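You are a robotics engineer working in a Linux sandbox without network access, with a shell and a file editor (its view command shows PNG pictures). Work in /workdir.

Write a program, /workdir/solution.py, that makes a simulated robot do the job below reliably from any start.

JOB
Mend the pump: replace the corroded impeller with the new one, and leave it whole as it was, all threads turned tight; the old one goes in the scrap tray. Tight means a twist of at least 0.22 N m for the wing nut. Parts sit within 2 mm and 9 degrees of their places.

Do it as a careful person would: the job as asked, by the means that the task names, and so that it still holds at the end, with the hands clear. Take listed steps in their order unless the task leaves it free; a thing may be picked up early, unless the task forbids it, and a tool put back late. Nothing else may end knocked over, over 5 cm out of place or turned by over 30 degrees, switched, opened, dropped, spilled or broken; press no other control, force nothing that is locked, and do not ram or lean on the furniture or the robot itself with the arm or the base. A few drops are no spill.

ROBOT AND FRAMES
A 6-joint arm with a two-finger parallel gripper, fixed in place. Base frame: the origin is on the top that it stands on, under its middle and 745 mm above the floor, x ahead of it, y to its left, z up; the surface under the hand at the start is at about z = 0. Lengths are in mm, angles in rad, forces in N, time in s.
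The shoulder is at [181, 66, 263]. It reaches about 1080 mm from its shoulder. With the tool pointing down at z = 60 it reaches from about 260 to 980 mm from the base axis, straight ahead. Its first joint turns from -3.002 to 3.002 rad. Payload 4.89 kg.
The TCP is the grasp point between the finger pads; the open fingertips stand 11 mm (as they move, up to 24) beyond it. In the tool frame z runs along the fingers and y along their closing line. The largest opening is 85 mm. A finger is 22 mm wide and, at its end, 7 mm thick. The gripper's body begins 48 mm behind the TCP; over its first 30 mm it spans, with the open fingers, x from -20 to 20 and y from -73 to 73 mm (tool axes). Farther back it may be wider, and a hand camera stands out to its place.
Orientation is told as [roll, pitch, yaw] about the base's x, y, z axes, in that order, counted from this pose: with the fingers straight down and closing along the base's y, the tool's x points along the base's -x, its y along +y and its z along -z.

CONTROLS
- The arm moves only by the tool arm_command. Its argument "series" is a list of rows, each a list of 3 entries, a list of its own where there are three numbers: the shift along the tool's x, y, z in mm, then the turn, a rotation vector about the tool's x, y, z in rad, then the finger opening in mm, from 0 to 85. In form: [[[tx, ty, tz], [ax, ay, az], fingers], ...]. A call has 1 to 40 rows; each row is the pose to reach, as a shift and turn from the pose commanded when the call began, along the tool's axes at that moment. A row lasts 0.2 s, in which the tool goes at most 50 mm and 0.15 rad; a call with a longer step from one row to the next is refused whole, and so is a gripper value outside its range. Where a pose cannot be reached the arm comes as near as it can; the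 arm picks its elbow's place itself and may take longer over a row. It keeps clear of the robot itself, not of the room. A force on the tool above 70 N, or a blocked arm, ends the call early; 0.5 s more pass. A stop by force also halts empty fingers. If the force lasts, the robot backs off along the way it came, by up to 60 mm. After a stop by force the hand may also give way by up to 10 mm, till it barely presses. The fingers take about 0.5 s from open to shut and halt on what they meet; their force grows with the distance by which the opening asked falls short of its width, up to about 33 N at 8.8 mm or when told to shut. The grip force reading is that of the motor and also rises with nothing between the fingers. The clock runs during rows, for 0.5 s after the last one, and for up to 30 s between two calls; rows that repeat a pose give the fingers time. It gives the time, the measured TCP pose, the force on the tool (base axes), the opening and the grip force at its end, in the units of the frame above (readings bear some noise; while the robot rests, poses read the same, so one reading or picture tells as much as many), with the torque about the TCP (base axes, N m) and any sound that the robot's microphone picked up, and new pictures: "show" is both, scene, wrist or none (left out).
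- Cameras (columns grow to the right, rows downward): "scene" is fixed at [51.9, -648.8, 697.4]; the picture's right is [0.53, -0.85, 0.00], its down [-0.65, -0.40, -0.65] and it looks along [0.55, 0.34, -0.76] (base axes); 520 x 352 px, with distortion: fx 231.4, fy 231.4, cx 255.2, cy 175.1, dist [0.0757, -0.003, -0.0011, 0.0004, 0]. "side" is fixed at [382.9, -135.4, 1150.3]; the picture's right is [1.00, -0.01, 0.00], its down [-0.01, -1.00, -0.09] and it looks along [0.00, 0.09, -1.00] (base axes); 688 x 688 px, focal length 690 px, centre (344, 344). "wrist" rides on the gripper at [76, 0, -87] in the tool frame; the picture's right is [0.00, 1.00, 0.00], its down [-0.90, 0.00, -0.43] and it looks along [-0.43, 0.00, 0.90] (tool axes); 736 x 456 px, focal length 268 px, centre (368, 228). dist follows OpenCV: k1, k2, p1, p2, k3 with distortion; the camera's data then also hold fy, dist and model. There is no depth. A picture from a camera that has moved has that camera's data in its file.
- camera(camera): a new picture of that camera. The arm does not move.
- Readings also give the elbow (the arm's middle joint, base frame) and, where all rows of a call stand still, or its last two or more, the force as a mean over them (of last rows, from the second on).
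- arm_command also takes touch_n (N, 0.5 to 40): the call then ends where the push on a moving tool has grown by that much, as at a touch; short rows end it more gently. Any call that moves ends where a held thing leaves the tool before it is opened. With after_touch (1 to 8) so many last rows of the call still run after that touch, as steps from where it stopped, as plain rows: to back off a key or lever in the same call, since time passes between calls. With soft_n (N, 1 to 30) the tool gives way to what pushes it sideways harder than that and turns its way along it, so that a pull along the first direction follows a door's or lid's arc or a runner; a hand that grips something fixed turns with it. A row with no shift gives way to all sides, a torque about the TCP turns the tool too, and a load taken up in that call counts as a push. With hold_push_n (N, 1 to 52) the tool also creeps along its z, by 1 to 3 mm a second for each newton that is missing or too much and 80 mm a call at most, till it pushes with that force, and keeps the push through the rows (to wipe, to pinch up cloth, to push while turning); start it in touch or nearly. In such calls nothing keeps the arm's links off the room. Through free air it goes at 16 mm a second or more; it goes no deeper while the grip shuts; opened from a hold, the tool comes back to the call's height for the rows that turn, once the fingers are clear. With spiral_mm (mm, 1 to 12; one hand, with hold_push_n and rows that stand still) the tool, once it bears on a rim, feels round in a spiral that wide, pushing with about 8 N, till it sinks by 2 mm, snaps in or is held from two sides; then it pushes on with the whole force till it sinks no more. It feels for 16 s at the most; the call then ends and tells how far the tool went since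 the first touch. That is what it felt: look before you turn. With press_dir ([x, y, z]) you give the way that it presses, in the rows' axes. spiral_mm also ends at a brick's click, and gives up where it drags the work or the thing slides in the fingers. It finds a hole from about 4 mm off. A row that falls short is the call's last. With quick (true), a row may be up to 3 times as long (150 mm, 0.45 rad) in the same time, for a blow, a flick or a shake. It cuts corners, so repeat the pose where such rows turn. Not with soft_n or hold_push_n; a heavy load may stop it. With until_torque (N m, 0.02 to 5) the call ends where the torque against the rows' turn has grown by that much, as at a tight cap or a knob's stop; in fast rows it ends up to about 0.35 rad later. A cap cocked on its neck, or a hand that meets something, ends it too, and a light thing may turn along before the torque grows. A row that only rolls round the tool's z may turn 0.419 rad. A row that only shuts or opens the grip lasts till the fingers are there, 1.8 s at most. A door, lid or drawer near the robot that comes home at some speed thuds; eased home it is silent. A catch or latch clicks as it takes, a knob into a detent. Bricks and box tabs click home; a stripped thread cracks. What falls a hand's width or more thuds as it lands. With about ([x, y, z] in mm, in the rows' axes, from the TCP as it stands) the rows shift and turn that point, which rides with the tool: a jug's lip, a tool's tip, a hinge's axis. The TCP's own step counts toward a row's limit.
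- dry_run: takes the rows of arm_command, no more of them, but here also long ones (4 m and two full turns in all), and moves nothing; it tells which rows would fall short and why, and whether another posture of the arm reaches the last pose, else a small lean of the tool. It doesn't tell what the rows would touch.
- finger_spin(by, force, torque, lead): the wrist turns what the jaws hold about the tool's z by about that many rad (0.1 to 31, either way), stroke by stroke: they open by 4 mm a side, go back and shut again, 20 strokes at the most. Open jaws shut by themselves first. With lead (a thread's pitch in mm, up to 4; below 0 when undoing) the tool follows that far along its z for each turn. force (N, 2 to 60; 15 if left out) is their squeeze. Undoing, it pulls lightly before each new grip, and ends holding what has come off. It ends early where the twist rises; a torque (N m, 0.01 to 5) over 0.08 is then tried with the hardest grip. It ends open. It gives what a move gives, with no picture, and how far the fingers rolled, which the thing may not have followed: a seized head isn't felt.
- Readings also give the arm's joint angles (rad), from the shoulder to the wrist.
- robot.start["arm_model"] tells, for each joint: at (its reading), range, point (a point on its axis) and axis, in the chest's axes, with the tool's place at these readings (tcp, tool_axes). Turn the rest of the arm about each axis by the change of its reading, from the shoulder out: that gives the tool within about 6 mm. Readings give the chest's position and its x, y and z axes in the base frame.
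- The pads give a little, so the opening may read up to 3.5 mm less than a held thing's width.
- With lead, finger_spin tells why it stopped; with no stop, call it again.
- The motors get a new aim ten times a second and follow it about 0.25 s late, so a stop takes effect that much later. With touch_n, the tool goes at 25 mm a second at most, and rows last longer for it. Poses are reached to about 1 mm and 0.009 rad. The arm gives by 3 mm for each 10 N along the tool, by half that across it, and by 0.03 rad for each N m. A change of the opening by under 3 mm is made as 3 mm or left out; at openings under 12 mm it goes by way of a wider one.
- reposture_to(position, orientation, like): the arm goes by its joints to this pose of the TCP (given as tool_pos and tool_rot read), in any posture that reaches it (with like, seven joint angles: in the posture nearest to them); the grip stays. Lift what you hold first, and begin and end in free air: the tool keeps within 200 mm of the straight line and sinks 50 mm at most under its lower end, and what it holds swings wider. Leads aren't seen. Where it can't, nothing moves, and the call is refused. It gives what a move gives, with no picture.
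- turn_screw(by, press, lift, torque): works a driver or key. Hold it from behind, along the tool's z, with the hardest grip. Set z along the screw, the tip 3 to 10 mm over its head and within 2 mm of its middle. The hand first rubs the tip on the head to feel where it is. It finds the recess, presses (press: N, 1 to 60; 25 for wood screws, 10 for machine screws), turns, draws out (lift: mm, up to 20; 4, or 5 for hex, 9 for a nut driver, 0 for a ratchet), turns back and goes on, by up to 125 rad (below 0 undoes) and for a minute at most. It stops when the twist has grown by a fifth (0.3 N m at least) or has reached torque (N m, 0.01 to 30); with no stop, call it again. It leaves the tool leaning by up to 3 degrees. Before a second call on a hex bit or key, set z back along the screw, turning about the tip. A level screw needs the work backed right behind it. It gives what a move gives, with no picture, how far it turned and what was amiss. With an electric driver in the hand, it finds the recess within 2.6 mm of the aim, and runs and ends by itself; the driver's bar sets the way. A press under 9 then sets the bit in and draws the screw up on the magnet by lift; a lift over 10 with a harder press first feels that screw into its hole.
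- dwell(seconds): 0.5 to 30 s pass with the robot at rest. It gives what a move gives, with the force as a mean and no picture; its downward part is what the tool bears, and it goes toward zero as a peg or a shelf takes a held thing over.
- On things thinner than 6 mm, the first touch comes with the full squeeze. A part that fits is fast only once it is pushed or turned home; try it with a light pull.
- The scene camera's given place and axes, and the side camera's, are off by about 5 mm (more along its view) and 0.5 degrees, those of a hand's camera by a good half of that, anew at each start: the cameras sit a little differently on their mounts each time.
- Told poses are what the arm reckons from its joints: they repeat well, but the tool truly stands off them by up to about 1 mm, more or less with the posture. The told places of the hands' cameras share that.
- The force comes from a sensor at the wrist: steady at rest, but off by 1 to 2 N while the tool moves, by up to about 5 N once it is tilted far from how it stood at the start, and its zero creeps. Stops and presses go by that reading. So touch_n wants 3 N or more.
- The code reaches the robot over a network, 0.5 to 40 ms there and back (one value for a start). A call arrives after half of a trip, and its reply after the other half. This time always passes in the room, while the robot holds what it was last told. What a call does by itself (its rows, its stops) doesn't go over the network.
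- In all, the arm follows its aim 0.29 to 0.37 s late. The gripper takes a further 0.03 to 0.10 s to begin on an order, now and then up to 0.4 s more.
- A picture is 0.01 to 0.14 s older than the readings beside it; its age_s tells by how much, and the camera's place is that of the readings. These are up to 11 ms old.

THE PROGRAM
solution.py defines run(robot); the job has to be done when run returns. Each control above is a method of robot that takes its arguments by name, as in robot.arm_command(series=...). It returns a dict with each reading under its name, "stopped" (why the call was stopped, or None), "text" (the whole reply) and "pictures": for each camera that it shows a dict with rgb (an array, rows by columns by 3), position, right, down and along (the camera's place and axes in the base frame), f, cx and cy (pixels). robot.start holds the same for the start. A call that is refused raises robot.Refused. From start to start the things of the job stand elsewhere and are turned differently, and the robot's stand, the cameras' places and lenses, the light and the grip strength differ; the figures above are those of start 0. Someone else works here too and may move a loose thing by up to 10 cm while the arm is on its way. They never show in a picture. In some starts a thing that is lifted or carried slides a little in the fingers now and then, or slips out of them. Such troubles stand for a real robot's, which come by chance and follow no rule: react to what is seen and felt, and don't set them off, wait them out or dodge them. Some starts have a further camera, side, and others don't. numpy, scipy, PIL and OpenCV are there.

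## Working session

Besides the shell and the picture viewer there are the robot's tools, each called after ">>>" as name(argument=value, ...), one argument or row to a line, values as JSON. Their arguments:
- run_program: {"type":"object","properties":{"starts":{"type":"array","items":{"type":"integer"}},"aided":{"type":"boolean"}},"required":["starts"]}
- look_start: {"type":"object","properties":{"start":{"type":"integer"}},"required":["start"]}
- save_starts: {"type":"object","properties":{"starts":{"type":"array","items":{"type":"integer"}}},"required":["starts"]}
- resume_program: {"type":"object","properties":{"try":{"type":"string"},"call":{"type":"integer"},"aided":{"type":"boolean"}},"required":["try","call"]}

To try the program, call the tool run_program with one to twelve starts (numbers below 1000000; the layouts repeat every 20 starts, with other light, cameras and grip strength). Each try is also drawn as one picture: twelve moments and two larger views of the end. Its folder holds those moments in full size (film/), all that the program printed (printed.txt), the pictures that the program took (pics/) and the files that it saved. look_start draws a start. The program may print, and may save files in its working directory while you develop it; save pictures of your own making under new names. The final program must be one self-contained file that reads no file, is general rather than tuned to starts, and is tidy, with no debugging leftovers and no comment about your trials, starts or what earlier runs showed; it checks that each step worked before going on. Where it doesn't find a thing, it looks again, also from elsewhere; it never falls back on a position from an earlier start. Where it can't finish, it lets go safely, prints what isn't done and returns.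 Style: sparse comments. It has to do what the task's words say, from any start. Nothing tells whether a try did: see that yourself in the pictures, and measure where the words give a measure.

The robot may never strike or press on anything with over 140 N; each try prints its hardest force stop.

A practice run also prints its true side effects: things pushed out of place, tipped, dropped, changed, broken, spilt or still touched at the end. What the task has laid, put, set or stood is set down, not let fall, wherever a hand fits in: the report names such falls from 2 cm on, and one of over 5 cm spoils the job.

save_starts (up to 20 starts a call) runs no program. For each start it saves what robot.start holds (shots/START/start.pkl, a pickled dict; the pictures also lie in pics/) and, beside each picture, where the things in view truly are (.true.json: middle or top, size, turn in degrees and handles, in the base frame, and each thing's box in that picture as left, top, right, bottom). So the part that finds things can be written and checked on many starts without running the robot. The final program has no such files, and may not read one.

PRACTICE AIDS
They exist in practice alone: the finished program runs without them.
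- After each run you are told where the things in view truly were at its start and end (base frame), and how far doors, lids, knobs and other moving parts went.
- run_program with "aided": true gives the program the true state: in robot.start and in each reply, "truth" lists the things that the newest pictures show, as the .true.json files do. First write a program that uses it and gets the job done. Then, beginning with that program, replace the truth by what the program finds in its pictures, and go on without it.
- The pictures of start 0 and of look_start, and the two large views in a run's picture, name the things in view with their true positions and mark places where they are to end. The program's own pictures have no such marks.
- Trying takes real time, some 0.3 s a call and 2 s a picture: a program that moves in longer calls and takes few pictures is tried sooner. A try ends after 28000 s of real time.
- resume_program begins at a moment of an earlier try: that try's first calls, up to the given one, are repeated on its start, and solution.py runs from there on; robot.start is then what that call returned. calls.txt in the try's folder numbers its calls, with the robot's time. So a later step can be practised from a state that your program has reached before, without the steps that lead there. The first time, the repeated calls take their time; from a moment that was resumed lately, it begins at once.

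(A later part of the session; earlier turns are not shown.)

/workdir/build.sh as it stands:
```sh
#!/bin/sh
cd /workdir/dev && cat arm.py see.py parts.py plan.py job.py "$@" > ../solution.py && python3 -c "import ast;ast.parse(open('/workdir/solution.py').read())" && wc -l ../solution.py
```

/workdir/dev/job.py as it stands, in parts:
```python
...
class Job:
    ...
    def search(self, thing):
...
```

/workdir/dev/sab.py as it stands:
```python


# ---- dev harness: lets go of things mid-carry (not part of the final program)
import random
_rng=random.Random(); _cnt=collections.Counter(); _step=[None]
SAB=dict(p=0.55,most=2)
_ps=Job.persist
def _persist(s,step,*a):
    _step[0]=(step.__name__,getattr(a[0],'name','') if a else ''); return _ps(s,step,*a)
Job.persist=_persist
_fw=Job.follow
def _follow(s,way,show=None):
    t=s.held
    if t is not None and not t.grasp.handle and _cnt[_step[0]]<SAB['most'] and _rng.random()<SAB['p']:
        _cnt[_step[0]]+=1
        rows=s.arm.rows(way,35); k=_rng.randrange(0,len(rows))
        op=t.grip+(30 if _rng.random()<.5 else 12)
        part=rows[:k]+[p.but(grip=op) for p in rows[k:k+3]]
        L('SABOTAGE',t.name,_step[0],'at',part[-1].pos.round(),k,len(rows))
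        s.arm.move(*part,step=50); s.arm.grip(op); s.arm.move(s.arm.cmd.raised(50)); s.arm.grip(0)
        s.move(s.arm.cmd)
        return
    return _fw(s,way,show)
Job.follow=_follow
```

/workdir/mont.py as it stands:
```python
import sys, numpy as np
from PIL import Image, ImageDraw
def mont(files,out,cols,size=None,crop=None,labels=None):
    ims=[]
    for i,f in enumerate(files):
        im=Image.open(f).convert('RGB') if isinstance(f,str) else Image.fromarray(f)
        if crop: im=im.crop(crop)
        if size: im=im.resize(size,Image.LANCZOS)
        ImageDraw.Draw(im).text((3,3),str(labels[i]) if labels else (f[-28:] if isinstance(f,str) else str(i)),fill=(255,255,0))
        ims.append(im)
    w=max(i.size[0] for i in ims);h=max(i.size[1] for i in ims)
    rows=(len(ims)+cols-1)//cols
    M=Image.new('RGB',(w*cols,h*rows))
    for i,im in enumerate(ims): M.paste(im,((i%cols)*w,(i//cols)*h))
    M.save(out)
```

>>> run_program(
  starts=[0,1,3,4,6,7,8,11,13,14,15,19],
  aided=true,
)

```text
start 0: the program ran to its end; ended at 1157 s after 1079 calls; force stops 0; side effects: none; picture: runs/025_start0/film.png
truly, at the start (base frame, mm): new impeller middle [560.0, -93.0, 13.0], turned 31.0 degrees; pump cover middle [387.0, -179.0, 176.0], turned -45.0 degrees; wing nut middle [349.0, -120.0, 171.0], turned -45.0 degrees; wing nut middle [445.0, -216.0, 171.0], turned -45.0 degrees; corroded impeller middle [397.0, -168.0, 165.0], turned -45.0 degrees; scrap tray inside top [643.0, -202.0, 4.0], turned 142.0 degrees
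truly, at the end (base frame, mm): new impeller middle [560.0, -93.0, 13.0], turned 31.0 degrees; pump cover middle [492.0, -385.0, 26.0], turned -48.0 degrees; wing nut middle [669.0, -406.0, 11.0], turned -44.0 degrees; wing nut middle [552.0, -232.0, 7.0], turned -175.0 degrees; corroded impeller middle [397.0, -168.0, 165.0], turned -45.0 degrees; scrap tray inside top [644.0, -202.0, 4.0], turned 142.0 degrees; pump leaflet middle [408.0, 285.0, 133.0], turned -52.0 degrees
152 Trying again: the first wing nut slipped out
356 Trying again: the cover slipped out
1144 Stopped: the cover wasn't found. Not done: lifting off the cover, scrapping the corroded impeller, fitting the new impeller, fitting the cover, screwing on the second wing nut, screwing on the first wing nut.

start 1: the program ran to its end; ended at 488 s after 440 calls; force stops 0; side effects: none; picture: runs/025_start1/film.png
truly, at the start (base frame, mm): new impeller middle [460.0, -323.0, 13.0], turned 34.0 degrees; pump cover middle [316.0, -179.0, 176.0], turned -45.0 degrees; wing nut middle [279.0, -120.0, 171.0], turned -45.0 degrees; wing nut middle [375.0, -216.0, 171.0], turned -45.0 degrees; corroded impeller middle [327.0, -168.0, 165.0], turned -45.0 degrees; scrap tray inside top [629.0, -325.0, 4.0], turned -45.0 degrees; scrap tray middle [629.0, -325.0, 14.0], turned -45.0 degrees
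truly, at the end (base frame, mm): new impeller middle [460.0, -323.0, 13.0], turned 34.0 degrees; pump cover middle [316.0, -179.0, 176.0], turned -45.0 degrees; wing nut middle [279.0, -120.0, 171.0], turned -45.0 degrees; wing nut middle [680.0, -246.0, 6.0], turned -101.0 degrees; corroded impeller middle [327.0, -168.0, 165.0], turned -45.0 degrees; scrap tray inside top [629.0, -325.0, 4.0], turned -45.0 degrees; scrap tray middle [629.0, -325.0, 14.0], turned -45.0 degrees; bearing grease tin middle [979.0, -265.0, 55.0], turned -56.0 degrees
150 Trying again: the first wing nut slipped out
283 Trying again: the first wing nut lies out of reach
314 Trying again: the first wing nut lies out of reach
346 Trying again: the first wing nut lies out of reach
377 Trying again: the first wing nut lies out of reach
408 Trying again: the first wing nut lies out of reach
439 Trying again: the first wing nut lies out of reach
470 Trying again: the first wing nut lies out of reach
470 Stopped: the first wing nut lies out of reach. Not done: taking off the first wing nut, taking off the second wing nut, lifting off the cover, scrapping the corroded impeller, fitting the new impeller, fitting the cover, screwing on the second wing nut, screwing on the first wing nut.

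start 3: the program ran to its end; ended at 824 s after 272 calls; force stops 0; side effects: none; picture: runs/025_start3/film.png
truly, at the start (base frame, mm): new impeller middle [410.0, -390.0, 13.0], turned -150.0 degrees; pump cover middle [245.0, -320.0, 176.0], turned -45.0 degrees; wing nut middle [208.0, -262.0, 171.0], turned -45.0 degrees; wing nut middle [304.0, -358.0, 171.0], turned -45.0 degrees; corroded impeller middle [256.0, -310.0, 165.0], turned -45.0 degrees; scrap tray inside top [559.0, -467.0, 4.0], turned -45.0 degrees; pump leaflet middle [280.0, 164.0, 133.0], turned -39.0 degrees
truly, at the end (base frame, mm): new impeller middle [410.0, -390.0, 13.0], turned -150.0 degrees; pump cover middle [356.0, -460.0, 26.0], turned -81.0 degrees; wing nut middle [480.0, -222.0, 11.0], turned -44.0 degrees; wing nut middle [353.0, -532.0, 11.0], turned 112.0 degrees; corroded impeller middle [256.0, -310.0, 165.0], turned -45.0 degrees; scrap tray inside top [559.0, -467.0, 4.0], turned -45.0 degrees; scrap tray middle [559.0, -467.0, 14.0], turned -45.0 degrees
153 Trying again: the first wing nut slipped out
205 Trying again: the first wing nut slipped out
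403 Trying again: the cover slipped out
810 Stopped: the cover wasn't found. Not done: lifting off the cover, scrapping the corroded impeller, fitting the new impeller, fitting the cover, screwing on the second wing nut, screwing on the first wing nut.

start 4: the program ran to its end; ended at 931 s after 315 calls; force stops 0; side effects: tp cover was dropped, not set down; picture: runs/025_start4/film.png
truly, at the start (base frame, mm): new impeller middle [473.0, -306.0, 13.0], turned -54.0 degrees; pump cover middle [281.0, -285.0, 176.0], turned -45.0 degrees; wing nut middle [243.0, -226.0, 171.0], turned -45.0 degrees; wing nut middle [339.0, -322.0, 171.0], turned -45.0 degrees; corroded impeller middle [291.0, -274.0, 165.0], turned -45.0 degrees; scrap tray inside top [594.0, -431.0, 4.0], turned -45.0 degrees
truly, at the end (base frame, mm): new impeller middle [291.0, -274.0, 165.0], turned -45.0 degrees; pump cover middle [709.0, -311.0, 26.0], turned -128.0 degrees; wing nut middle [464.0, -106.0, 11.0], turned -33.0 degrees; wing nut middle [396.0, -491.0, 11.0], turned -69.0 degrees; corroded impeller middle [596.0, -432.0, 17.0], turned -50.0 degrees; scrap tray inside top [595.0, -434.0, 4.0], turned -45.0 degrees; bearing grease tin middle [944.0, -371.0, 55.0], turned -56.0 degrees; scrap tray middle [595.0, -434.0, 14.0], turned -45.0 degrees
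302 Trying again: the cover slipped out
371 Trying again: the cover slipped out
522 Trying again: the cover slipped out
620 Trying again: the cover slipped out
711 Trying again: the cover wasn't where it had been seen
802 Trying again: the cover wasn't where it had been seen
862 Trying again: the cover wasn't where it had been seen
870 Trying again: the cover wasn't where it had been seen
880 Trying again: the cover wasn't where it had been seen
900 Stopped: there is no room for the cover. Not done: fitting the cover, screwing on the second wing nut, screwing on the first wing nut.

start 6: the program ran to its end; ended at 1134 s after 416 calls; force stops 0; side effects: none; picture: runs/025_start6/film.png
truly, at the start (base frame, mm): new impeller middle [463.0, -218.0, 13.0], turned -132.0 degrees; pump cover middle [281.0, -214.0, 176.0], turned -45.0 degrees; wing nut middle [243.0, -156.0, 171.0], turned -45.0 degrees; wing nut middle [339.0, -252.0, 171.0], turned -45.0 degrees; corroded impeller middle [291.0, -204.0, 165.0], turned -45.0 degrees; scrap tray inside top [537.0, -354.0, 4.0], turned 106.0 degrees
truly, at the end (base frame, mm): new impeller middle [291.0, -204.0, 165.0], turned -136.0 degrees; pump cover middle [281.0, -214.0, 176.0], turned -45.0 degrees; wing nut middle [243.0, -156.0, 171.0], turned -39.0 degrees; wing nut middle [339.0, -252.0, 171.0], turned 2.0 degrees; corroded impeller middle [535.0, -356.0, 17.0], turned 84.0 degrees; scrap tray inside top [537.0, -354.0, 4.0], turned 106.0 degrees; scrap tray middle [537.0, -354.0, 14.0], turned 106.0 degrees
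270 Trying again: the second wing nut slipped out
319 Trying again: the second wing nut slipped out
376 Trying again: the second wing nut slipped out
425 Trying again: the second wing nut slipped out
536 Trying again: the corroded impeller slipped out
593 Trying again: the corroded impeller slipped out
735 Trying again: the second wing nut slipped out
780 Trying again: the second wing nut wasn't where it had been seen
959 Trying again: the first wing nut slipped out
1127 The pump is mended.

start 7: the program ran to its end; ended at 568 s after 187 calls; force stops 0; side effects: tp worn was dropped, not set down; picture: runs/025_start7/film.png
truly, at the start (base frame, mm): new impeller middle [505.0, -475.0, 13.0], turned -40.0 degrees; pump cover middle [351.0, -356.0, 176.0], turned -45.0 degrees; wing nut middle [314.0, -297.0, 171.0], turned -45.0 degrees; wing nut middle [410.0, -393.0, 171.0], turned -45.0 degrees; corroded impeller middle [362.0, -345.0, 165.0], turned -45.0 degrees; scrap tray inside top [665.0, -502.0, 4.0], turned -45.0 degrees
truly, at the end (base frame, mm): new impeller middle [505.0, -475.0, 13.0], turned -40.0 degrees; pump cover middle [496.0, -655.0, 26.0], turned -65.0 degrees; wing nut middle [582.0, -185.0, 11.0], turned -33.0 degrees; wing nut middle [602.0, -318.0, 11.0], turned 111.0 degrees; corroded impeller middle [745.0, -591.0, 13.0], turned 139.0 degrees; scrap tray inside top [660.0, -497.0, 4.0], turned -45.0 degrees; scrap tray middle [660.0, -497.0, 14.0], turned -45.0 degrees; bearing grease tin middle [1015.0, -442.0, 55.0], turned -56.0 degrees
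154 Trying again: the first wing nut slipped out
396 Trying again: the corroded impeller slipped out
457 Trying again: the corroded impeller wasn't where it had been seen
473 Trying again: the corroded impeller wasn't where it had been seen
489 Trying again: the corroded impeller wasn't where it had been seen
505 Trying again: the corroded impeller wasn't where it had been seen
521 Trying again: the corroded impeller wasn't where it had been seen
536 Trying again: the corroded impeller wasn't where it had been seen
552 Trying again: the corroded impeller wasn't where it had been seen
552 Stopped: the corroded impeller wasn't where it had been seen. Not done: scrapping the corroded impeller, fitting the new impeller, fitting the cover, screwing on the second wing nut, screwing on the first wing nut.

start 8: the program ran to its end; ended at 767 s after 264 calls; force stops 0; side effects: none; picture: runs/025_start8/film.png
truly, at the start (base frame, mm): new impeller middle [353.0, -374.0, 13.0], turned -135.0 degrees; pump cover middle [245.0, -250.0, 176.0], turned -45.0 degrees; wing nut middle [208.0, -191.0, 171.0], turned -45.0 degrees; wing nut middle [304.0, -287.0, 171.0], turned -45.0 degrees; corroded impeller middle [256.0, -239.0, 165.0], turned -45.0 degrees; scrap tray inside top [559.0, -396.0, 4.0], turned -45.0 degrees
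truly, at the end (base frame, mm): new impeller middle [353.0, -374.0, 13.0], turned -135.0 degrees; pump cover middle [494.0, -66.0, 26.0], turned -24.0 degrees; wing nut middle [383.0, -520.0, 11.0], turned 109.0 degrees; wing nut middle [496.0, -208.0, 11.0], turned -22.0 degrees; corroded impeller middle [589.0, -425.0, 19.0], turned 178.0 degrees; scrap tray inside top [563.0, -400.0, 4.0], turned -44.0 degrees; scrap tray middle [563.0, -400.0, 14.0], turned -44.0 degrees
157 Trying again: the first wing nut slipped out
341 Trying again: the second wing nut slipped out
399 Trying again: the second wing nut slipped out
513 Trying again: the corroded impeller slipped out
564 Trying again: the corroded impeller wasn't where it had been seen
579 Trying again: the corroded impeller wasn't where it had been seen
627 Trying again: the corroded impeller wasn't where it had been seen
643 Trying again: the corroded impeller wasn't where it had been seen
692 Trying again: the corroded impeller wasn't where it had been seen
737 Trying again: the corroded impeller wasn't where it had been seen
755 Trying again: the corroded impeller wasn't where it had been seen
755 Stopped: the corroded impeller wasn't where it had been seen. Not done: scrapping the corroded impeller, fitting the new impeller, fitting the cover, screwing on the second wing nut, screwing on the first wing nut.

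start 11: the program ran to its end; ended at 590 s after 205 calls; force stops 0; side effects: none; picture: runs/025_start11/film.png
truly, at the start (base frame, mm): new impeller middle [639.0, -296.0, 13.0], turned -65.0 degrees; pump cover middle [422.0, -285.0, 176.0], turned -45.0 degrees; wing nut middle [385.0, -226.0, 171.0], turned -45.0 degrees; wing nut middle [481.0, -323.0, 171.0], turned -45.0 degrees; corroded impeller middle [433.0, -274.0, 165.0], turned -45.0 degrees; scrap tray inside top [735.0, -431.0, 4.0], turned -45.0 degrees; pump leaflet middle [383.0, 162.0, 133.0], turned -52.0 degrees
truly, at the end (base frame, mm): new impeller middle [639.0, -296.0, 13.0], turned -65.0 degrees; pump cover middle [678.0, -148.0, 26.0], turned -19.0 degrees; wing nut middle [649.0, -127.0, 11.0], turned 22.0 degrees; wing nut middle [537.0, -491.0, 11.0], turned 142.0 degrees; corroded impeller middle [433.0, -274.0, 165.0], turned -45.0 degrees; scrap tray inside top [735.0, -431.0, 4.0], turned -45.0 degrees; scrap tray middle [735.0, -431.0, 14.0], turned -45.0 degrees
153 Trying again: the first wing nut slipped out
332 Trying again: the second wing nut slipped out
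389 Trying again: the second wing nut slipped out
469 Trying again: the cover slipped out
527 Trying again: the cover wasn't where it had been seen
534 Trying again: the cover wasn't where it had been seen
544 Trying again: the cover wasn't where it had been seen
552 Trying again: the cover wasn't where it had been seen
561 Trying again: the cover wasn't where it had been seen
569 Trying again: the cover wasn't where it had been seen
579 Trying again: the cover wasn't where it had been seen
579 Stopped: the cover wasn't where it had been seen. Not done: lifting off the cover, scrapping the corroded impeller, fitting the new impeller, fitting the cover, screwing on the second wing nut, screwing on the first wing nut.

start 13: the program ran to its end; ended at 759 s after 252 calls; force stops 0; side effects: tp worn was dropped, not set down; picture: runs/025_start13/film.png
truly, at the start (base frame, mm): new impeller middle [190.0, -701.0, 13.0], turned -157.0 degrees; pump cover middle [197.0, -500.0, 176.0], turned -90.0 degrees; wing nut middle [212.0, -432.0, 171.0], turned -90.0 degrees; wing nut middle [212.0, -568.0, 171.0], turned -90.0 degrees; corroded impeller middle [212.0, -500.0, 165.0], turned -90.0 degrees; scrap tray inside top [351.0, -610.0, 4.0], turned -95.0 degrees
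truly, at the end (base frame, mm): new impeller middle [212.0, -500.0, 165.0], turned -94.0 degrees; pump cover middle [197.0, -499.0, 176.0], turned -90.0 degrees; wing nut middle [212.0, -432.0, 171.0], turned -59.0 degrees; wing nut middle [212.0, -568.0, 171.0], turned -11.0 degrees; corroded impeller middle [366.0, -614.0, 17.0], turned -17.0 degrees; scrap tray inside top [367.0, -616.0, 4.0], turned -99.0 degrees; scrap tray middle [367.0, -616.0, 14.0], turned -99.0 degrees
335 Trying again: the corroded impeller slipped out
364 Trying again: the corroded impeller lies out of reach
752 The pump is mended.

start 14: the program ran to its end; ended at 1379 s after 521 calls; force stops 0; side effects: none; picture: runs/025_start14/film.png
truly, at the start (base frame, mm): new impeller middle [447.0, -341.0, 13.0], turned -70.0 degrees; pump cover middle [316.0, -179.0, 176.0], turned -45.0 degrees; wing nut middle [279.0, -120.0, 171.0], turned -45.0 degrees; wing nut middle [375.0, -216.0, 171.0], turned -45.0 degrees; corroded impeller middle [327.0, -168.0, 165.0], turned -45.0 degrees; scrap tray inside top [629.0, -325.0, 4.0], turned -45.0 degrees
truly, at the end (base frame, mm): new impeller middle [327.0, -169.0, 165.0], turned 45.0 degrees; pump cover middle [316.0, -178.0, 176.0], turned -45.0 degrees; wing nut middle [279.0, -120.0, 171.0], turned 147.0 degrees; wing nut middle [639.0, -119.0, 11.0], turned -29.0 degrees; corroded impeller middle [630.0, -326.0, 17.0], turned -32.0 degrees; scrap tray inside top [629.0, -325.0, 4.0], turned -45.0 degrees; scrap tray middle [629.0, -325.0, 14.0], turned -45.0 degrees; bearing grease tin middle [979.0, -265.0, 55.0], turned -56.0 degrees
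146 Trying again: the first wing nut slipped out
204 Trying again: the first wing nut slipped out
396 Trying again: the second wing nut slipped out
453 Trying again: the second wing nut slipped out
598 Trying again: the new impeller slipped out
686 Trying again: the new impeller slipped out
774 Trying again: the cover slipped out
838 Trying again: the cover slipped out
931 Trying again: the second wing nut slipped out
1020 Trying again: the second wing nut slipped out
1242 Trying again: the first wing nut slipped out
1367 Trying again: the first wing nut couldn't be stood up
1367 Stopped: there is no room for the first wing nut. Not done: screwing on the first wing nut.

start 15: the program ran to its end; ended at 1080 s after 379 calls; force stops 0; side effects: tp worn was dropped, not set down; picture: runs/025_start15/film.png
truly, at the start (base frame, mm): new impeller middle [126.0, -619.0, 13.0], turned -114.0 degrees; pump cover middle [197.0, -500.0, 176.0], turned -90.0 degrees; wing nut middle [212.0, -432.0, 171.0], turned -90.0 degrees; wing nut middle [212.0, -568.0, 171.0], turned -90.0 degrees; corroded impeller middle [212.0, -500.0, 165.0], turned -90.0 degrees; scrap tray inside top [274.0, -667.0, 4.0], turned 7.0 degrees
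truly, at the end (base frame, mm): new impeller middle [212.0, -500.0, 165.0], turned 90.0 degrees; pump cover middle [197.0, -500.0, 176.0], turned -90.0 degrees; wing nut middle [212.0, -432.0, 171.0], turned -56.0 degrees; wing nut middle [212.0, -568.0, 171.0], turned 158.0 degrees; corroded impeller middle [275.0, -667.0, 17.0], turned -116.0 degrees; scrap tray inside top [274.0, -667.0, 4.0], turned 7.0 degrees; scrap tray middle [274.0, -667.0, 14.0], turned 7.0 degrees
332 Trying again: the corroded impeller slipped out
396 Trying again: the corroded impeller slipped out
485 Trying again: the new impeller slipped out
644 Trying again: the second wing nut slipped out
872 Trying again: the first wing nut slipped out
1072 The pump is mended.

start 19: the program ran to its end; ended at 644 s after 200 calls; force stops 0; side effects: none; picture: runs/025_start19/film.png
truly, at the start (base frame, mm): new impeller middle [476.0, -365.0, 13.0], turned 24.0 degrees; pump cover middle [351.0, -214.0, 176.0], turned -45.0 degrees; wing nut middle [314.0, -156.0, 171.0], turned -45.0 degrees; wing nut middle [410.0, -252.0, 171.0], turned -45.0 degrees; corroded impeller middle [362.0, -204.0, 165.0], turned -45.0 degrees; scrap tray inside top [665.0, -361.0, 4.0], turned -45.0 degrees
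truly, at the end (base frame, mm): new impeller middle [476.0, -365.0, 13.0], turned 24.0 degrees; pump cover middle [352.0, -214.0, 176.0], turned -45.0 degrees; wing nut middle [550.0, -48.0, 11.0], turned -21.0 degrees; wing nut middle [602.0, -172.0, 11.0], turned -31.0 degrees; corroded impeller middle [362.0, -204.0, 165.0], turned -45.0 degrees; scrap tray inside top [665.0, -361.0, 4.0], turned -45.0 degrees
295 Trying again: the cover slipped out
348 Trying again: the cover wasn't where it had been seen
395 Trying again: the cover wasn't where it had been seen
445 Trying again: the cover wasn't where it had been seen
495 Trying again: the cover wasn't where it had been seen
544 Trying again: the cover wasn't where it had been seen
591 Trying again: the cover wasn't where it had been seen
639 Trying again: the cover wasn't where it had been seen
639 Stopped: the cover wasn't where it had been seen. Not done: lifting off the cover, scrapping the corroded impeller, fitting the new impeller, fitting the cover, screwing on the second wing nut, screwing on the first wing nut.
```

```bash
cd /workdir && cat > lg.sh <<'E'
#!/bin/sh
# lg.sh RUN t0 t1 [all]
if [ -n "$4" ]; then awk -v a=$2 -v b=$3 '$1>=a && $1<=b' runs/$1/log.txt | grep -v " dry " | cut -c1-${W:-200}
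else awk -v a=$2 -v b=$3 '$1>=a && $1<=b' runs/$1/log.txt | grep -E " > |PRINT|SABOT|stopped|SHORT|REFUSED" | grep -v -E "> outline" | cut -c1-${W:-190}; fi
E
chmod +x lg.sh; ./lg.sh 025_start0 350 520 | head -40; echo; ./lg.sh 025_start3 395 560 | head -30; echo; ./lg.sh 025_start19 290 400 
```

```text
 355.9 #108 PRINT Trying again: the cover slipped out
 372.4 #114   > candidates cover [[509.0, -380.0, 27.0], [393.0, -108.0, 43.0], [433.0, -212.0, 177.0], [573.0, -136.0, 27.0], [273.0, 24.0, 27.0]] 0.2s
 389.2 #120   > match [503.9, -374.6, 15.8] y131.8 t172 0.87 11.6s
 389.2 #120   > match [502.3, -373.9, 22.0] y-47.7 t0 0.82 0.3s
 389.2 #120   > examine cover [503.9, -374.6, 15.8] y131.8 t172 TRUE [503.1, -375.0, 26.0] y-48.0 t0 11.9s
 414.4 #124   > match [385.7, -146.9, -4.2] y123.8 t58 0.46 7.2s
 414.4 #124   > match [397.1, -154.0, 171.0] y143.3 t0 0.48 0.6s
 414.4 #124   > examine cover None TRUE [503.1, -375.0, 26.0] y-48.0 t0 8.0s
 438.6 #130   > match [395.9, -170.4, 151.4] y152.8 t159 0.55 11.1s
 438.6 #130   > match [403.6, -170.6, 171.0] y-42.2 t0 0.42 0.3s
 438.6 #130   > examine cover None TRUE [503.1, -375.0, 26.0] y-48.0 t0 11.5s
 464.3 #136   > match [554.8, -65.0, -40.3] y-30.7 t92 0.65 11.4s
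 464.3 #136   > match [566.5, -104.6, 28.0] y75.1 t0 0.43 0.4s
 464.3 #136   > examine cover None TRUE [503.1, -375.0, 26.0] y-48.0 t0 11.8s
 488.0 #146   > match [186.5, -8.2, -5.2] y115.4 t79 -0.07 5.8s
 488.0 #146   > match [185.5, -7.1, 0.0] y11.7 t0 0.00 0.2s
 488.0 #146   > examine cover None TRUE [503.1, -375.0, 26.0] y-48.0 t0 6.1s
 509.7 #152   > candidates cover [[509.0, -364.0, 27.0], [545.0, -112.0, 37.0], [337.0, -160.0, 43.0], [449.0, -176.0, 179.0]] 0.3s

 403.4 #132 PRINT Trying again: the cover slipped out
 419.5 #138   > candidates cover [[363.0, -462.0, 27.0], [283.0, -350.0, 179.0], [251.0, -250.0, 43.0], [127.0, -142.0, 27.0]] 0.3s
 437.5 #144   > match [370.8, -458.7, 15.7] y79.3 t175 0.70 11.5s
 437.5 #144   > match [369.4, -456.0, 22.0] y-80.8 t0 0.68 0.3s
 437.5 #144   > examine cover None TRUE [370.8, -457.7, 26.0] y-81.0 t0 11.9s
 466.6 #150   > match [345.9, -408.3, 73.5] y169.6 t94 0.60 10.3s
 466.6 #150   > match [365.9, -449.1, 25.0] y-81.9 t0 0.66 0.2s
 466.6 #150   > examine cover None TRUE [370.8, -457.7, 26.0] y-81.0 t0 10.6s
 485.8 #154   > match [228.1, -270.3, 85.9] y105.4 t76 0.61 9.1s
 485.8 #154   > match [255.7, -288.9, 162.0] y-33.6 t0 0.49 0.9s
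 485.8 #154   > examine cover None TRUE [370.8, -457.7, 26.0] y-81.0 t0 10.1s
 507.4 #170   > match [8.7, -150.7, 11.4] y-5.5 t118 -0.07 6.0s
 507.4 #170   > match [-200.7, -177.8, -0.0] y-42.3 t0 0.69 0.2s
 507.4 #170   > examine cover None TRUE [370.8, -457.7, 26.0] y-81.0 t0 6.3s
 529.1 #176   > candidates cover [[371.0, -454.0, 27.0], [319.0, 54.0, 27.0], [307.0, -310.0, 179.0], [219.0, -366.0, 43.0]] 0.3s
 539.9 #180   > match [359.6, 48.6, 0.2] y-64.0 t95 0.68 4.0s
 539.9 #180   > match [349.6, 34.6, 0.0] y-167.6 t0 0.51 0.1s
 539.9 #180   > examine cover None TRUE [370.8, -457.7, 26.0] y-81.0 t0 4.2s

 294.9 #84 PRINT Trying again: the cover slipped out
 311.6 #90   > candidates cover [[366.0, -216.0, 189.0], [350.0, -140.0, 43.0], [466.0, -376.0, 37.0]] 0.2s
 328.3 #96   > match [360.5, -204.6, 141.3] y-45.0 t14 0.84 11.2s
 328.3 #96   > match [361.8, -202.1, 162.0] y-44.8 t0 0.83 0.3s
 328.3 #96   > examine cover [361.8, -202.1, 162.0] y-44.8 t0 TRUE [362.6, -203.4, 176.0] y-45.0 t0 11.6s
 345.6 #98   > refit cover None TRUE [362.6, -203.4, 176.0] y-45.0 t0 0.2s
 347.8 #100 PRINT Trying again: the cover wasn't where it had been seen
 362.1 #106   > candidates cover [[350.0, -200.0, 189.0], [470.0, -332.0, 27.0], [318.0, -268.0, 27.0], [34.0, 308.0, 27.0]] 0.3s
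 376.0 #112   > match [360.5, -204.3, 140.9] y-45.2 t12 0.84 10.6s
 376.0 #112   > match [360.5, -200.9, 162.0] y-44.5 t0 0.83 0.2s
 376.0 #112   > examine cover [360.5, -200.9, 162.0] y-44.5 t0 TRUE [362.6, -203.4, 176.0] y-45.0 t0 11.0s
 392.6 #114   > refit cover None TRUE [362.6, -203.4, 176.0] y-45.0 t0 0.2s
 394.9 #116 PRINT Trying again: the cover wasn't where it had been seen
```

```bash
cd /workdir && cat dev/off.py; python3 -c "
from mont import mont
import glob,re
def fs(R,t0,t1):
    out=[]
    for l in open('runs/'+R+'/log.txt'):
        m=re.search(r'(d\d\d\d_\w+)',l)
        try: t=float(l.split()[0])
        except: continue
        if m and t0<=t<=t1: out.append('runs/'+R+'/'+m.group(1)+'.png')
    return out
mont(fs('025_start0',373,390)+fs('025_start3',420,438)+fs('025_start19',312,329),'v/a.png',3,(600,372))
"
```

```text
import sys,json,glob,time,os,pickle
sys.path.insert(0,'/workdir')
from PIL import Image
from mont import mont
for part in ('arm','see','parts','plan'):
    if os.path.exists('/workdir/dev/%s.py'%part): exec(open('/workdir/dev/%s.py'%part).read())
np.set_printoptions(precision=2,suppress=True,linewidth=200)
def pic(f):
    d=json.load(open(f.replace('.png','.json')))
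    p={k:(np.array(v,float) if isinstance(v,list) else v) for k,v in d.items()}
    p['rgb']=np.array(Image.open(f).convert('RGB')); return p
def handof(p):
    A=Rotation.from_euler('xyz',p['tool_rot']).as_matrix(); y=math.atan2(A[1,0]-A[0,1],A[0,0]+A[1,1])
    return Pose(p['tool_pos'],y,p['width'],Rotation.from_matrix(A@rz(-y)).as_rotvec())
def files(R,*tags): return sorted(f for t in tags for f in glob.glob(R+'/d???_'+t+'.png'))
def things(p,name): return [o for o in json.loads(p['truth']) if o['name']==name]
def tplace(o):
    y=math.radians(o['yaw']); q=np.array(o.get('centre',o.get('top')),float)
    if o['name']=='pump cover': q=q+rz(y)@[0,15,0]
    if 'centre' in o: q[2]-=o['size'][2]/2
    return Place(q,rz(y))
RUNS=sorted(glob.glob('/workdir/runs/01[567]_*'))
def mkview(f,cal):
    p=pic(f); return View(p,cal['tint'],cal['mount'],handof(p))
def loadcal(R): return pickle.load(open(R+'/cal.pkl','rb'))
def overlay(v,pts,scale=3,half=70,col=(255,0,255),img=None):
    uv=v.project(pts); c=np.round((uv.max(0)+uv.min(0))/2).astype(int)
    M=np.float32([[scale,0,-(c[0]-half)*scale],[0,scale,-(c[1]-half)*scale]])
    src=v.picture['rgb'] if img is None else np.repeat((img.clip(0,1)*255).astype(np.uint8)[...,None],3,2)
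    im=cv2.warpAffine(src,M,(2*half*scale,)*2,flags=cv2.INTER_CUBIC)
    for q in uv: cv2.circle(im,tuple(np.round((q-c+half)*scale*16).astype(int)),12,col,-1,cv2.LINE_AA,4)
    return im
```

View /workdir/v/a.png

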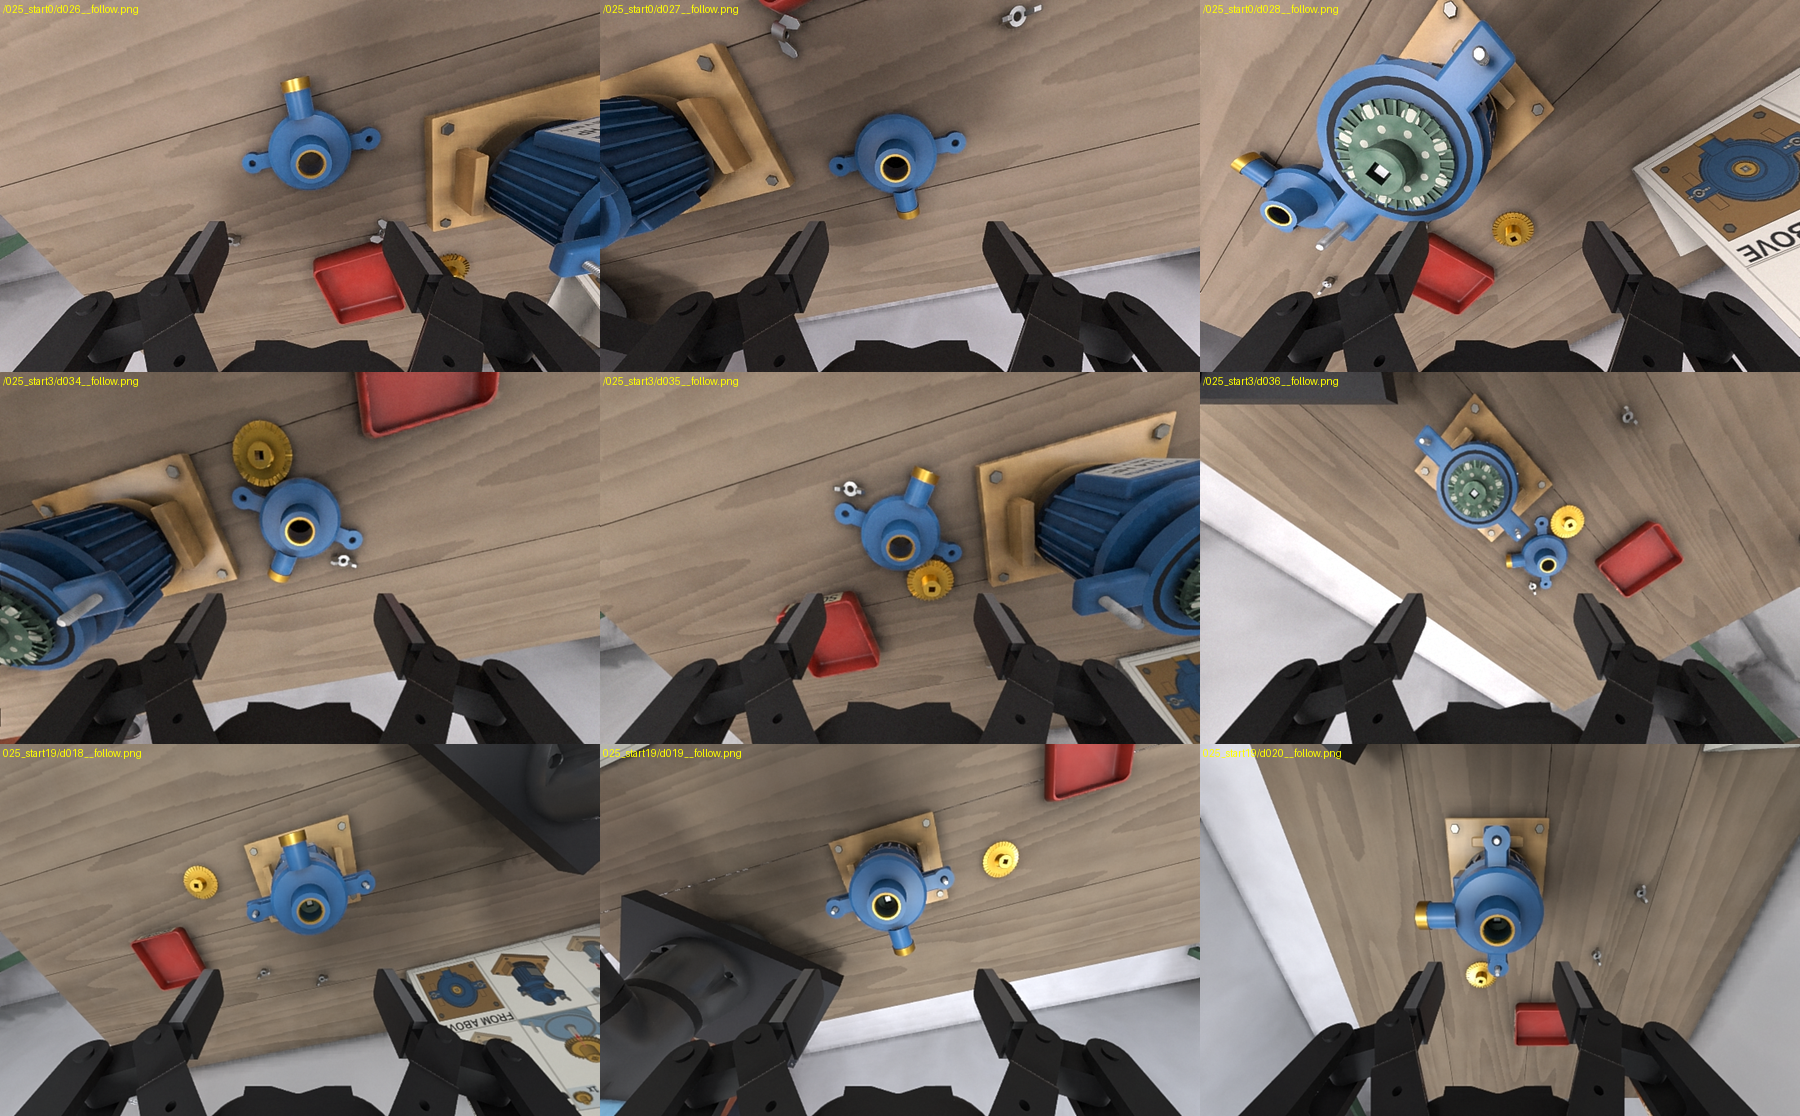

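```bash
cd /workdir && cat >> mont.py <<'E'

def shots(R,t0,t1):
    import re
    out=[]
    for l in open('/workdir/runs/'+R+'/log.txt'):
        m=re.search(r'(d\d\d\d_\w+)',l)
        try: t=float(l.split()[0])
        except: continue
        if m and t0<=t<=t1: out.append('/workdir/runs/'+R+'/'+m.group(1)+'.png')
    return out
E
echo 1; ./lg.sh 025_start1 148 290; echo 7; ./lg.sh 025_start7 390 475; echo 8; ./lg.sh 025_start8 510 630; echo 11;  ./lg.sh 025_start11 465 536; echo 13; ./lg.sh 025_start13 330 420
```

```text
1
 149.9 #48 PRINT Trying again: the first wing nut slipped out
 164.7 #54   > candidates first wing nut [[642.0, 184.0, 9.0], [194.0, 200.0, 9.0], [302.0, -600.0, 9.0], [186.0, 268.0, 9.0], [674.0, -244.0, 9.0], [186.0, -52.0, 9.0]] 0.4s
 205.3 #154   > match [179.0, 231.8, 14.9] y89.5 t48 0.33 3.8s
 205.3 #154   > match [173.6, 231.4, 0.0] y87.8 t0 0.32 0.1s
 205.3 #154   > examine first wing nut None TRUE [279.0, -120.0, 171.0] y-45.0 t0 4.0s
 228.0 #160   > match [294.2, -622.2, -2.0] y156.6 t141 0.27 5.2s
 228.0 #160   > match [277.1, -603.3, 0.0] y-134.9 t0 0.20 0.3s
 228.0 #160   > examine first wing nut None TRUE [279.0, -120.0, 171.0] y-45.0 t0 5.5s
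 263.4 #371   > match [221.4, 266.5, 32.2] y141.3 t130 0.55 2.9s
 263.4 #371   > match [235.9, 253.6, 0.0] y102.3 t0 0.57 0.1s
 263.4 #371   > examine first wing nut None TRUE [279.0, -120.0, 171.0] y-45.0 t0 3.0s
 283.0 #376   > match [669.2, -245.0, 10.9] y76.9 t113 0.95 4.6s
 283.0 #376   > match [682.4, -236.3, 0.0] y56.5 t0 0.49 0.1s
 283.0 #376   > examine first wing nut [669.2, -245.0, 11.2] y76.9 t113 TRUE [680.0, -246.0, 6.0] y-101.0 t115 4.8s
 283.0 #376 PRINT Trying again: the first wing nut lies out of reach
7
 396.0 #123 PRINT Trying again: the corroded impeller slipped out
 413.0 #129   > candidates corroded impeller [[746.0, -593.0, 6.0], [326.0, -285.0, 22.0], [306.0, -361.0, 22.0], [534.0, -629.0, 36.0], [262.0, -293.0, 6.0]] 0.3s
 431.9 #141   > match [745.0, -590.9, 22.8] y-14.6 t179 0.99 4.9s
 431.9 #141   > match [746.8, -593.8, 0.0] y4.9 t0 0.69 0.2s
 431.9 #141   > examine corroded impeller [745.0, -590.9, 25.2] y-14.6 t179 TRUE [745.0, -591.0, 13.0] y139.0 t180 5.2s
 449.4 #143   > match [744.0, -590.4, 25.2] y62.0 t179 0.96 0.1s
 449.4 #143   > refit corroded impeller [744.0, -590.4, 25.2] y62.0 t179 TRUE [745.0, -591.0, 13.0] y139.0 t180 0.1s
 452.1 #144   > match [745.1, -591.4, 25.2] y23.3 t179 0.96 0.1s
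 452.1 #144   > refit corroded impeller [745.1, -591.4, 25.2] y23.3 t179 TRUE [745.0, -591.0, 13.0] y139.0 t180 0.1s
 454.5 #145   > match [746.9, -594.4, 25.2] y34.9 t179 0.84 0.2s
 454.5 #145   > refit corroded impeller [746.9, -594.4, 25.2] y34.9 t179 TRUE [745.0, -591.0, 13.0] y139.0 t180 0.2s
 457.1 #147 PRINT Trying again: the corroded impeller wasn't where it had been seen
 465.4 #149   > match [744.5, -590.5, 25.2] y-94.4 t179 0.95 0.1s
 465.4 #149   > refit corroded impeller [744.5, -590.5, 25.2] y-94.4 t179 TRUE [745.0, -591.0, 13.0] y139.0 t180 0.1s
 468.1 #150   > match [745.4, -592.0, 25.2] y41.7 t179 0.96 0.1s
 468.1 #150   > refit corroded impeller [745.4, -592.0, 25.2] y41.7 t179 TRUE [745.0, -591.0, 13.0] y139.0 t180 0.1s
 470.4 #151   > match [747.1, -594.5, 25.2] y15.3 t179 0.82 0.2s
 470.4 #151   > refit corroded impeller [747.1, -594.5, 25.2] y15.3 t179 TRUE [745.0, -591.0, 13.0] y139.0 t180 0.2s
 473.0 #153 PRINT Trying again: the corroded impeller wasn't where it had been seen
8
 513.4 #169 PRINT Trying again: the corroded impeller slipped out
 530.6 #175   > candidates corroded impeller [[587.0, -423.0, 10.0], [491.0, -83.0, 36.0], [147.0, -131.0, 6.0], [223.0, -183.0, 52.0], [303.0, -247.0, 158.0], [195.0, -247.0, 22.0]] 0.3s
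 542.6 #179   > match [587.7, -424.8, 23.7] y10.7 t14 0.99 3.5s
 542.6 #179   > match [587.3, -424.5, 28.0] y-0.1 t0 0.94 0.1s
 542.6 #179   > examine corroded impeller [587.7, -424.8, 23.7] y10.7 t14 TRUE [589.0, -425.0, 19.0] y178.0 t167 3.7s
 553.3 #181   > match [587.8, -424.9, 23.7] y-17.7 t14 0.99 0.1s
 553.3 #181   > refit corroded impeller [587.8, -424.9, 23.7] y-17.7 t14 TRUE [589.0, -425.0, 19.0] y178.0 t167 0.1s
 556.2 #182   > match [587.7, -425.2, 23.7] y30.3 t14 0.99 0.1s
 556.2 #182   > refit corroded impeller [587.7, -425.2, 23.7] y30.3 t14 TRUE [589.0, -425.0, 19.0] y178.0 t167 0.1s
 558.5 #183   > match [587.7, -425.6, 23.7] y4.0 t14 0.99 0.2s
 558.5 #183   > refit corroded impeller [587.7, -425.6, 23.7] y4.0 t14 TRUE [589.0, -425.0, 19.0] y178.0 t167 0.2s
 558.5 #183   > grasp corroded impeller ODD  w 24 yaw -1.00 lean [0. 0. 0.]
 564.2 #187 PRINT Trying again: the corroded impeller wasn't where it had been seen
 567.3 #189   > match [587.9, -426.2, 23.7] y45.0 t14 0.99 0.1s
 567.3 #189   > refit corroded impeller [587.9, -426.2, 23.7] y45.0 t14 TRUE [589.0, -425.0, 19.0] y178.0 t167 0.1s
 570.4 #190   > match [588.0, -426.6, 23.7] y35.1 t14 0.99 0.1s
 570.4 #190   > refit corroded impeller [588.0, -426.6, 23.7] y35.1 t14 TRUE [589.0, -425.0, 19.0] y178.0 t167 0.1s
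 572.9 #191   > match [588.1, -426.7, 23.7] y34.8 t14 0.98 0.2s
 572.9 #191   > refit corroded impeller [588.1, -426.7, 23.7] y34.8 t14 TRUE [589.0, -425.0, 19.0] y178.0 t167 0.2s
 572.9 #191   > grasp corroded impeller ODD  w 24 yaw -1.11 lean [-0.23 -0.12  0.  ]
 578.8 #195 PRINT Trying again: the corroded impeller wasn't where it had been seen
 593.4 #201   > candidates corroded impeller [[587.0, -423.0, 10.0], [495.0, -91.0, 36.0], [223.0, -187.0, 52.0], [163.0, -143.0, 6.0], [187.0, -231.0, 22.0]] 0.3s
 606.5 #205   > match [587.6, -424.8, 23.7] y12.6 t15 0.99 3.3s
 606.5 #205   > match [587.2, -424.7, 28.0] y2.7 t0 0.94 0.1s
 606.5 #205   > examine corroded impeller [587.6, -424.8, 23.7] y12.6 t15 TRUE [589.0, -425.0, 19.0] y178.0 t167 3.5s
 618.1 #207   > match [589.3, -427.7, 23.7] y34.6 t15 0.95 0.1s
 618.1 #207   > refit corroded impeller [589.3, -427.7, 23.7] y34.6 t15 TRUE [589.0, -425.0, 19.0] y178.0 t167 0.1s
 621.2 #208   > match [589.9, -428.7, 23.7] y28.5 t15 0.92 0.1s
 621.2 #208   > refit corroded impeller [589.9, -428.7, 23.7] y28.5 t15 TRUE [589.0, -425.0, 19.0] y178.0 t167 0.1s
 623.8 #209   > match [589.3, -424.8, 23.7] y76.9 t15 0.86 0.2s
 623.8 #209   > refit corroded impeller [589.3, -424.8, 23.7] y76.9 t15 TRUE [589.0, -425.0, 19.0] y178.0 t167 0.2s
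 626.6 #211 PRINT Trying again: the corroded impeller wasn't where it had been seen
11
 468.9 #157 PRINT Trying again: the cover slipped out
 485.6 #163   > candidates cover [[677.0, -159.0, 27.0], [481.0, -275.0, 179.0], [633.0, -319.0, 37.0], [409.0, 45.0, 27.0], [401.0, -335.0, 43.0], [297.0, -207.0, 27.0]] 0.3s
 503.8 #169   > match [673.8, -162.6, 52.0] y-6.0 t179 0.94 12.1s
 503.8 #169   > match [674.1, -162.7, 22.0] y161.6 t0 0.89 0.3s
 503.8 #169   > examine cover [673.8, -162.6, 52.0] y-6.0 t179 TRUE [678.0, -148.0, 26.0] y-19.0 t180 12.5s
 521.8 #171   > match [673.7, -162.2, 52.0] y-5.9 t179 0.95 0.1s
 521.8 #171   > refit cover [673.7, -162.2, 52.0] y-5.9 t179 TRUE [678.0, -148.0, 26.0] y-19.0 t180 0.1s
 524.6 #172   > match [673.8, -162.8, 52.0] y-94.6 t179 0.79 0.2s
 524.6 #172   > refit cover [673.8, -162.8, 52.0] y-94.6 t179 TRUE [678.0, -148.0, 26.0] y-19.0 t180 0.2s
 527.0 #174 PRINT Trying again: the cover wasn't where it had been seen
 532.1 #176   > match [673.8, -162.5, 52.0] y-6.0 t179 0.94 0.1s
 532.1 #176   > refit cover [673.8, -162.5, 52.0] y-6.0 t179 TRUE [678.0, -148.0, 26.0] y-19.0 t180 0.1s
 534.4 #178 PRINT Trying again: the cover wasn't where it had been seen
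13
 334.9 #96 PRINT Trying again: the corroded impeller slipped out
 351.8 #102   > candidates corroded impeller [[395.0, -621.0, 10.0], [55.0, -653.0, 36.0]] 0.3s
 363.8 #106   > match [396.1, -619.8, 3.3] y4.3 t26 0.83 2.8s
 363.8 #106   > match [397.7, -620.3, 28.0] y1.3 t0 0.70 0.2s
 363.8 #106   > examine corroded impeller [396.1, -619.8, 3.3] y4.3 t26 TRUE [398.0, -619.0, 17.0] y37.0 t0 3.0s
 363.8 #106 PRINT Trying again: the corroded impeller lies out of reach
 380.8 #112   > candidates corroded impeller [[395.0, -621.0, 10.0], [63.0, -669.0, 36.0]] 0.3s
 393.8 #116   > match [396.1, -620.0, 2.5] y45.9 t26 0.82 3.0s
 393.8 #116   > match [397.5, -620.1, 28.0] y-1.1 t0 0.69 0.2s
 393.8 #116   > examine corroded impeller [396.1, -620.0, 2.5] y45.9 t26 TRUE [398.0, -619.0, 17.0] y37.0 t0 3.2s
 404.0 #118   > match [396.4, -620.5, 2.5] y-87.0 t26 0.87 0.1s
 404.0 #118   > refit corroded impeller [396.4, -620.5, 2.5] y-87.0 t26 TRUE [398.0, -619.0, 17.0] y37.0 t0 0.1s
 406.8 #119   > match [397.8, -619.0, 2.5] y149.1 t26 0.86 0.1s
 406.8 #119   > refit corroded impeller [397.8, -619.0, 2.5] y149.1 t26 TRUE [398.0, -619.0, 17.0] y37.0 t0 0.1s
 409.1 #120   > match [394.7, -623.2, 2.5] y-69.7 t26 0.90 0.2s
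 409.1 #120   > refit corroded impeller [394.7, -623.2, 2.5] y-69.7 t26 TRUE [398.0, -619.0, 17.0] y37.0 t0 0.2s
 409.1 #120   > grasp corroded impeller ODD  w 24 yaw -0.36 lean [0. 0. 0.]
 412.2 #122   > hold corroded impeller in hand [-5.  -0.1 36.9] 0.0s
 417.0 #125   > refit scrap tray [366.0, -615.0, 0.0] y82.5 t0 TRUE [367.0, -616.0, 4.0] y-99.0 tNone 0.1s
 419.1 #127   > refit scrap tray [366.0, -615.0, 0.0] y82.5 t0 TRUE [367.0, -616.0, 4.0] y-99.0 tNone 0.1s
```

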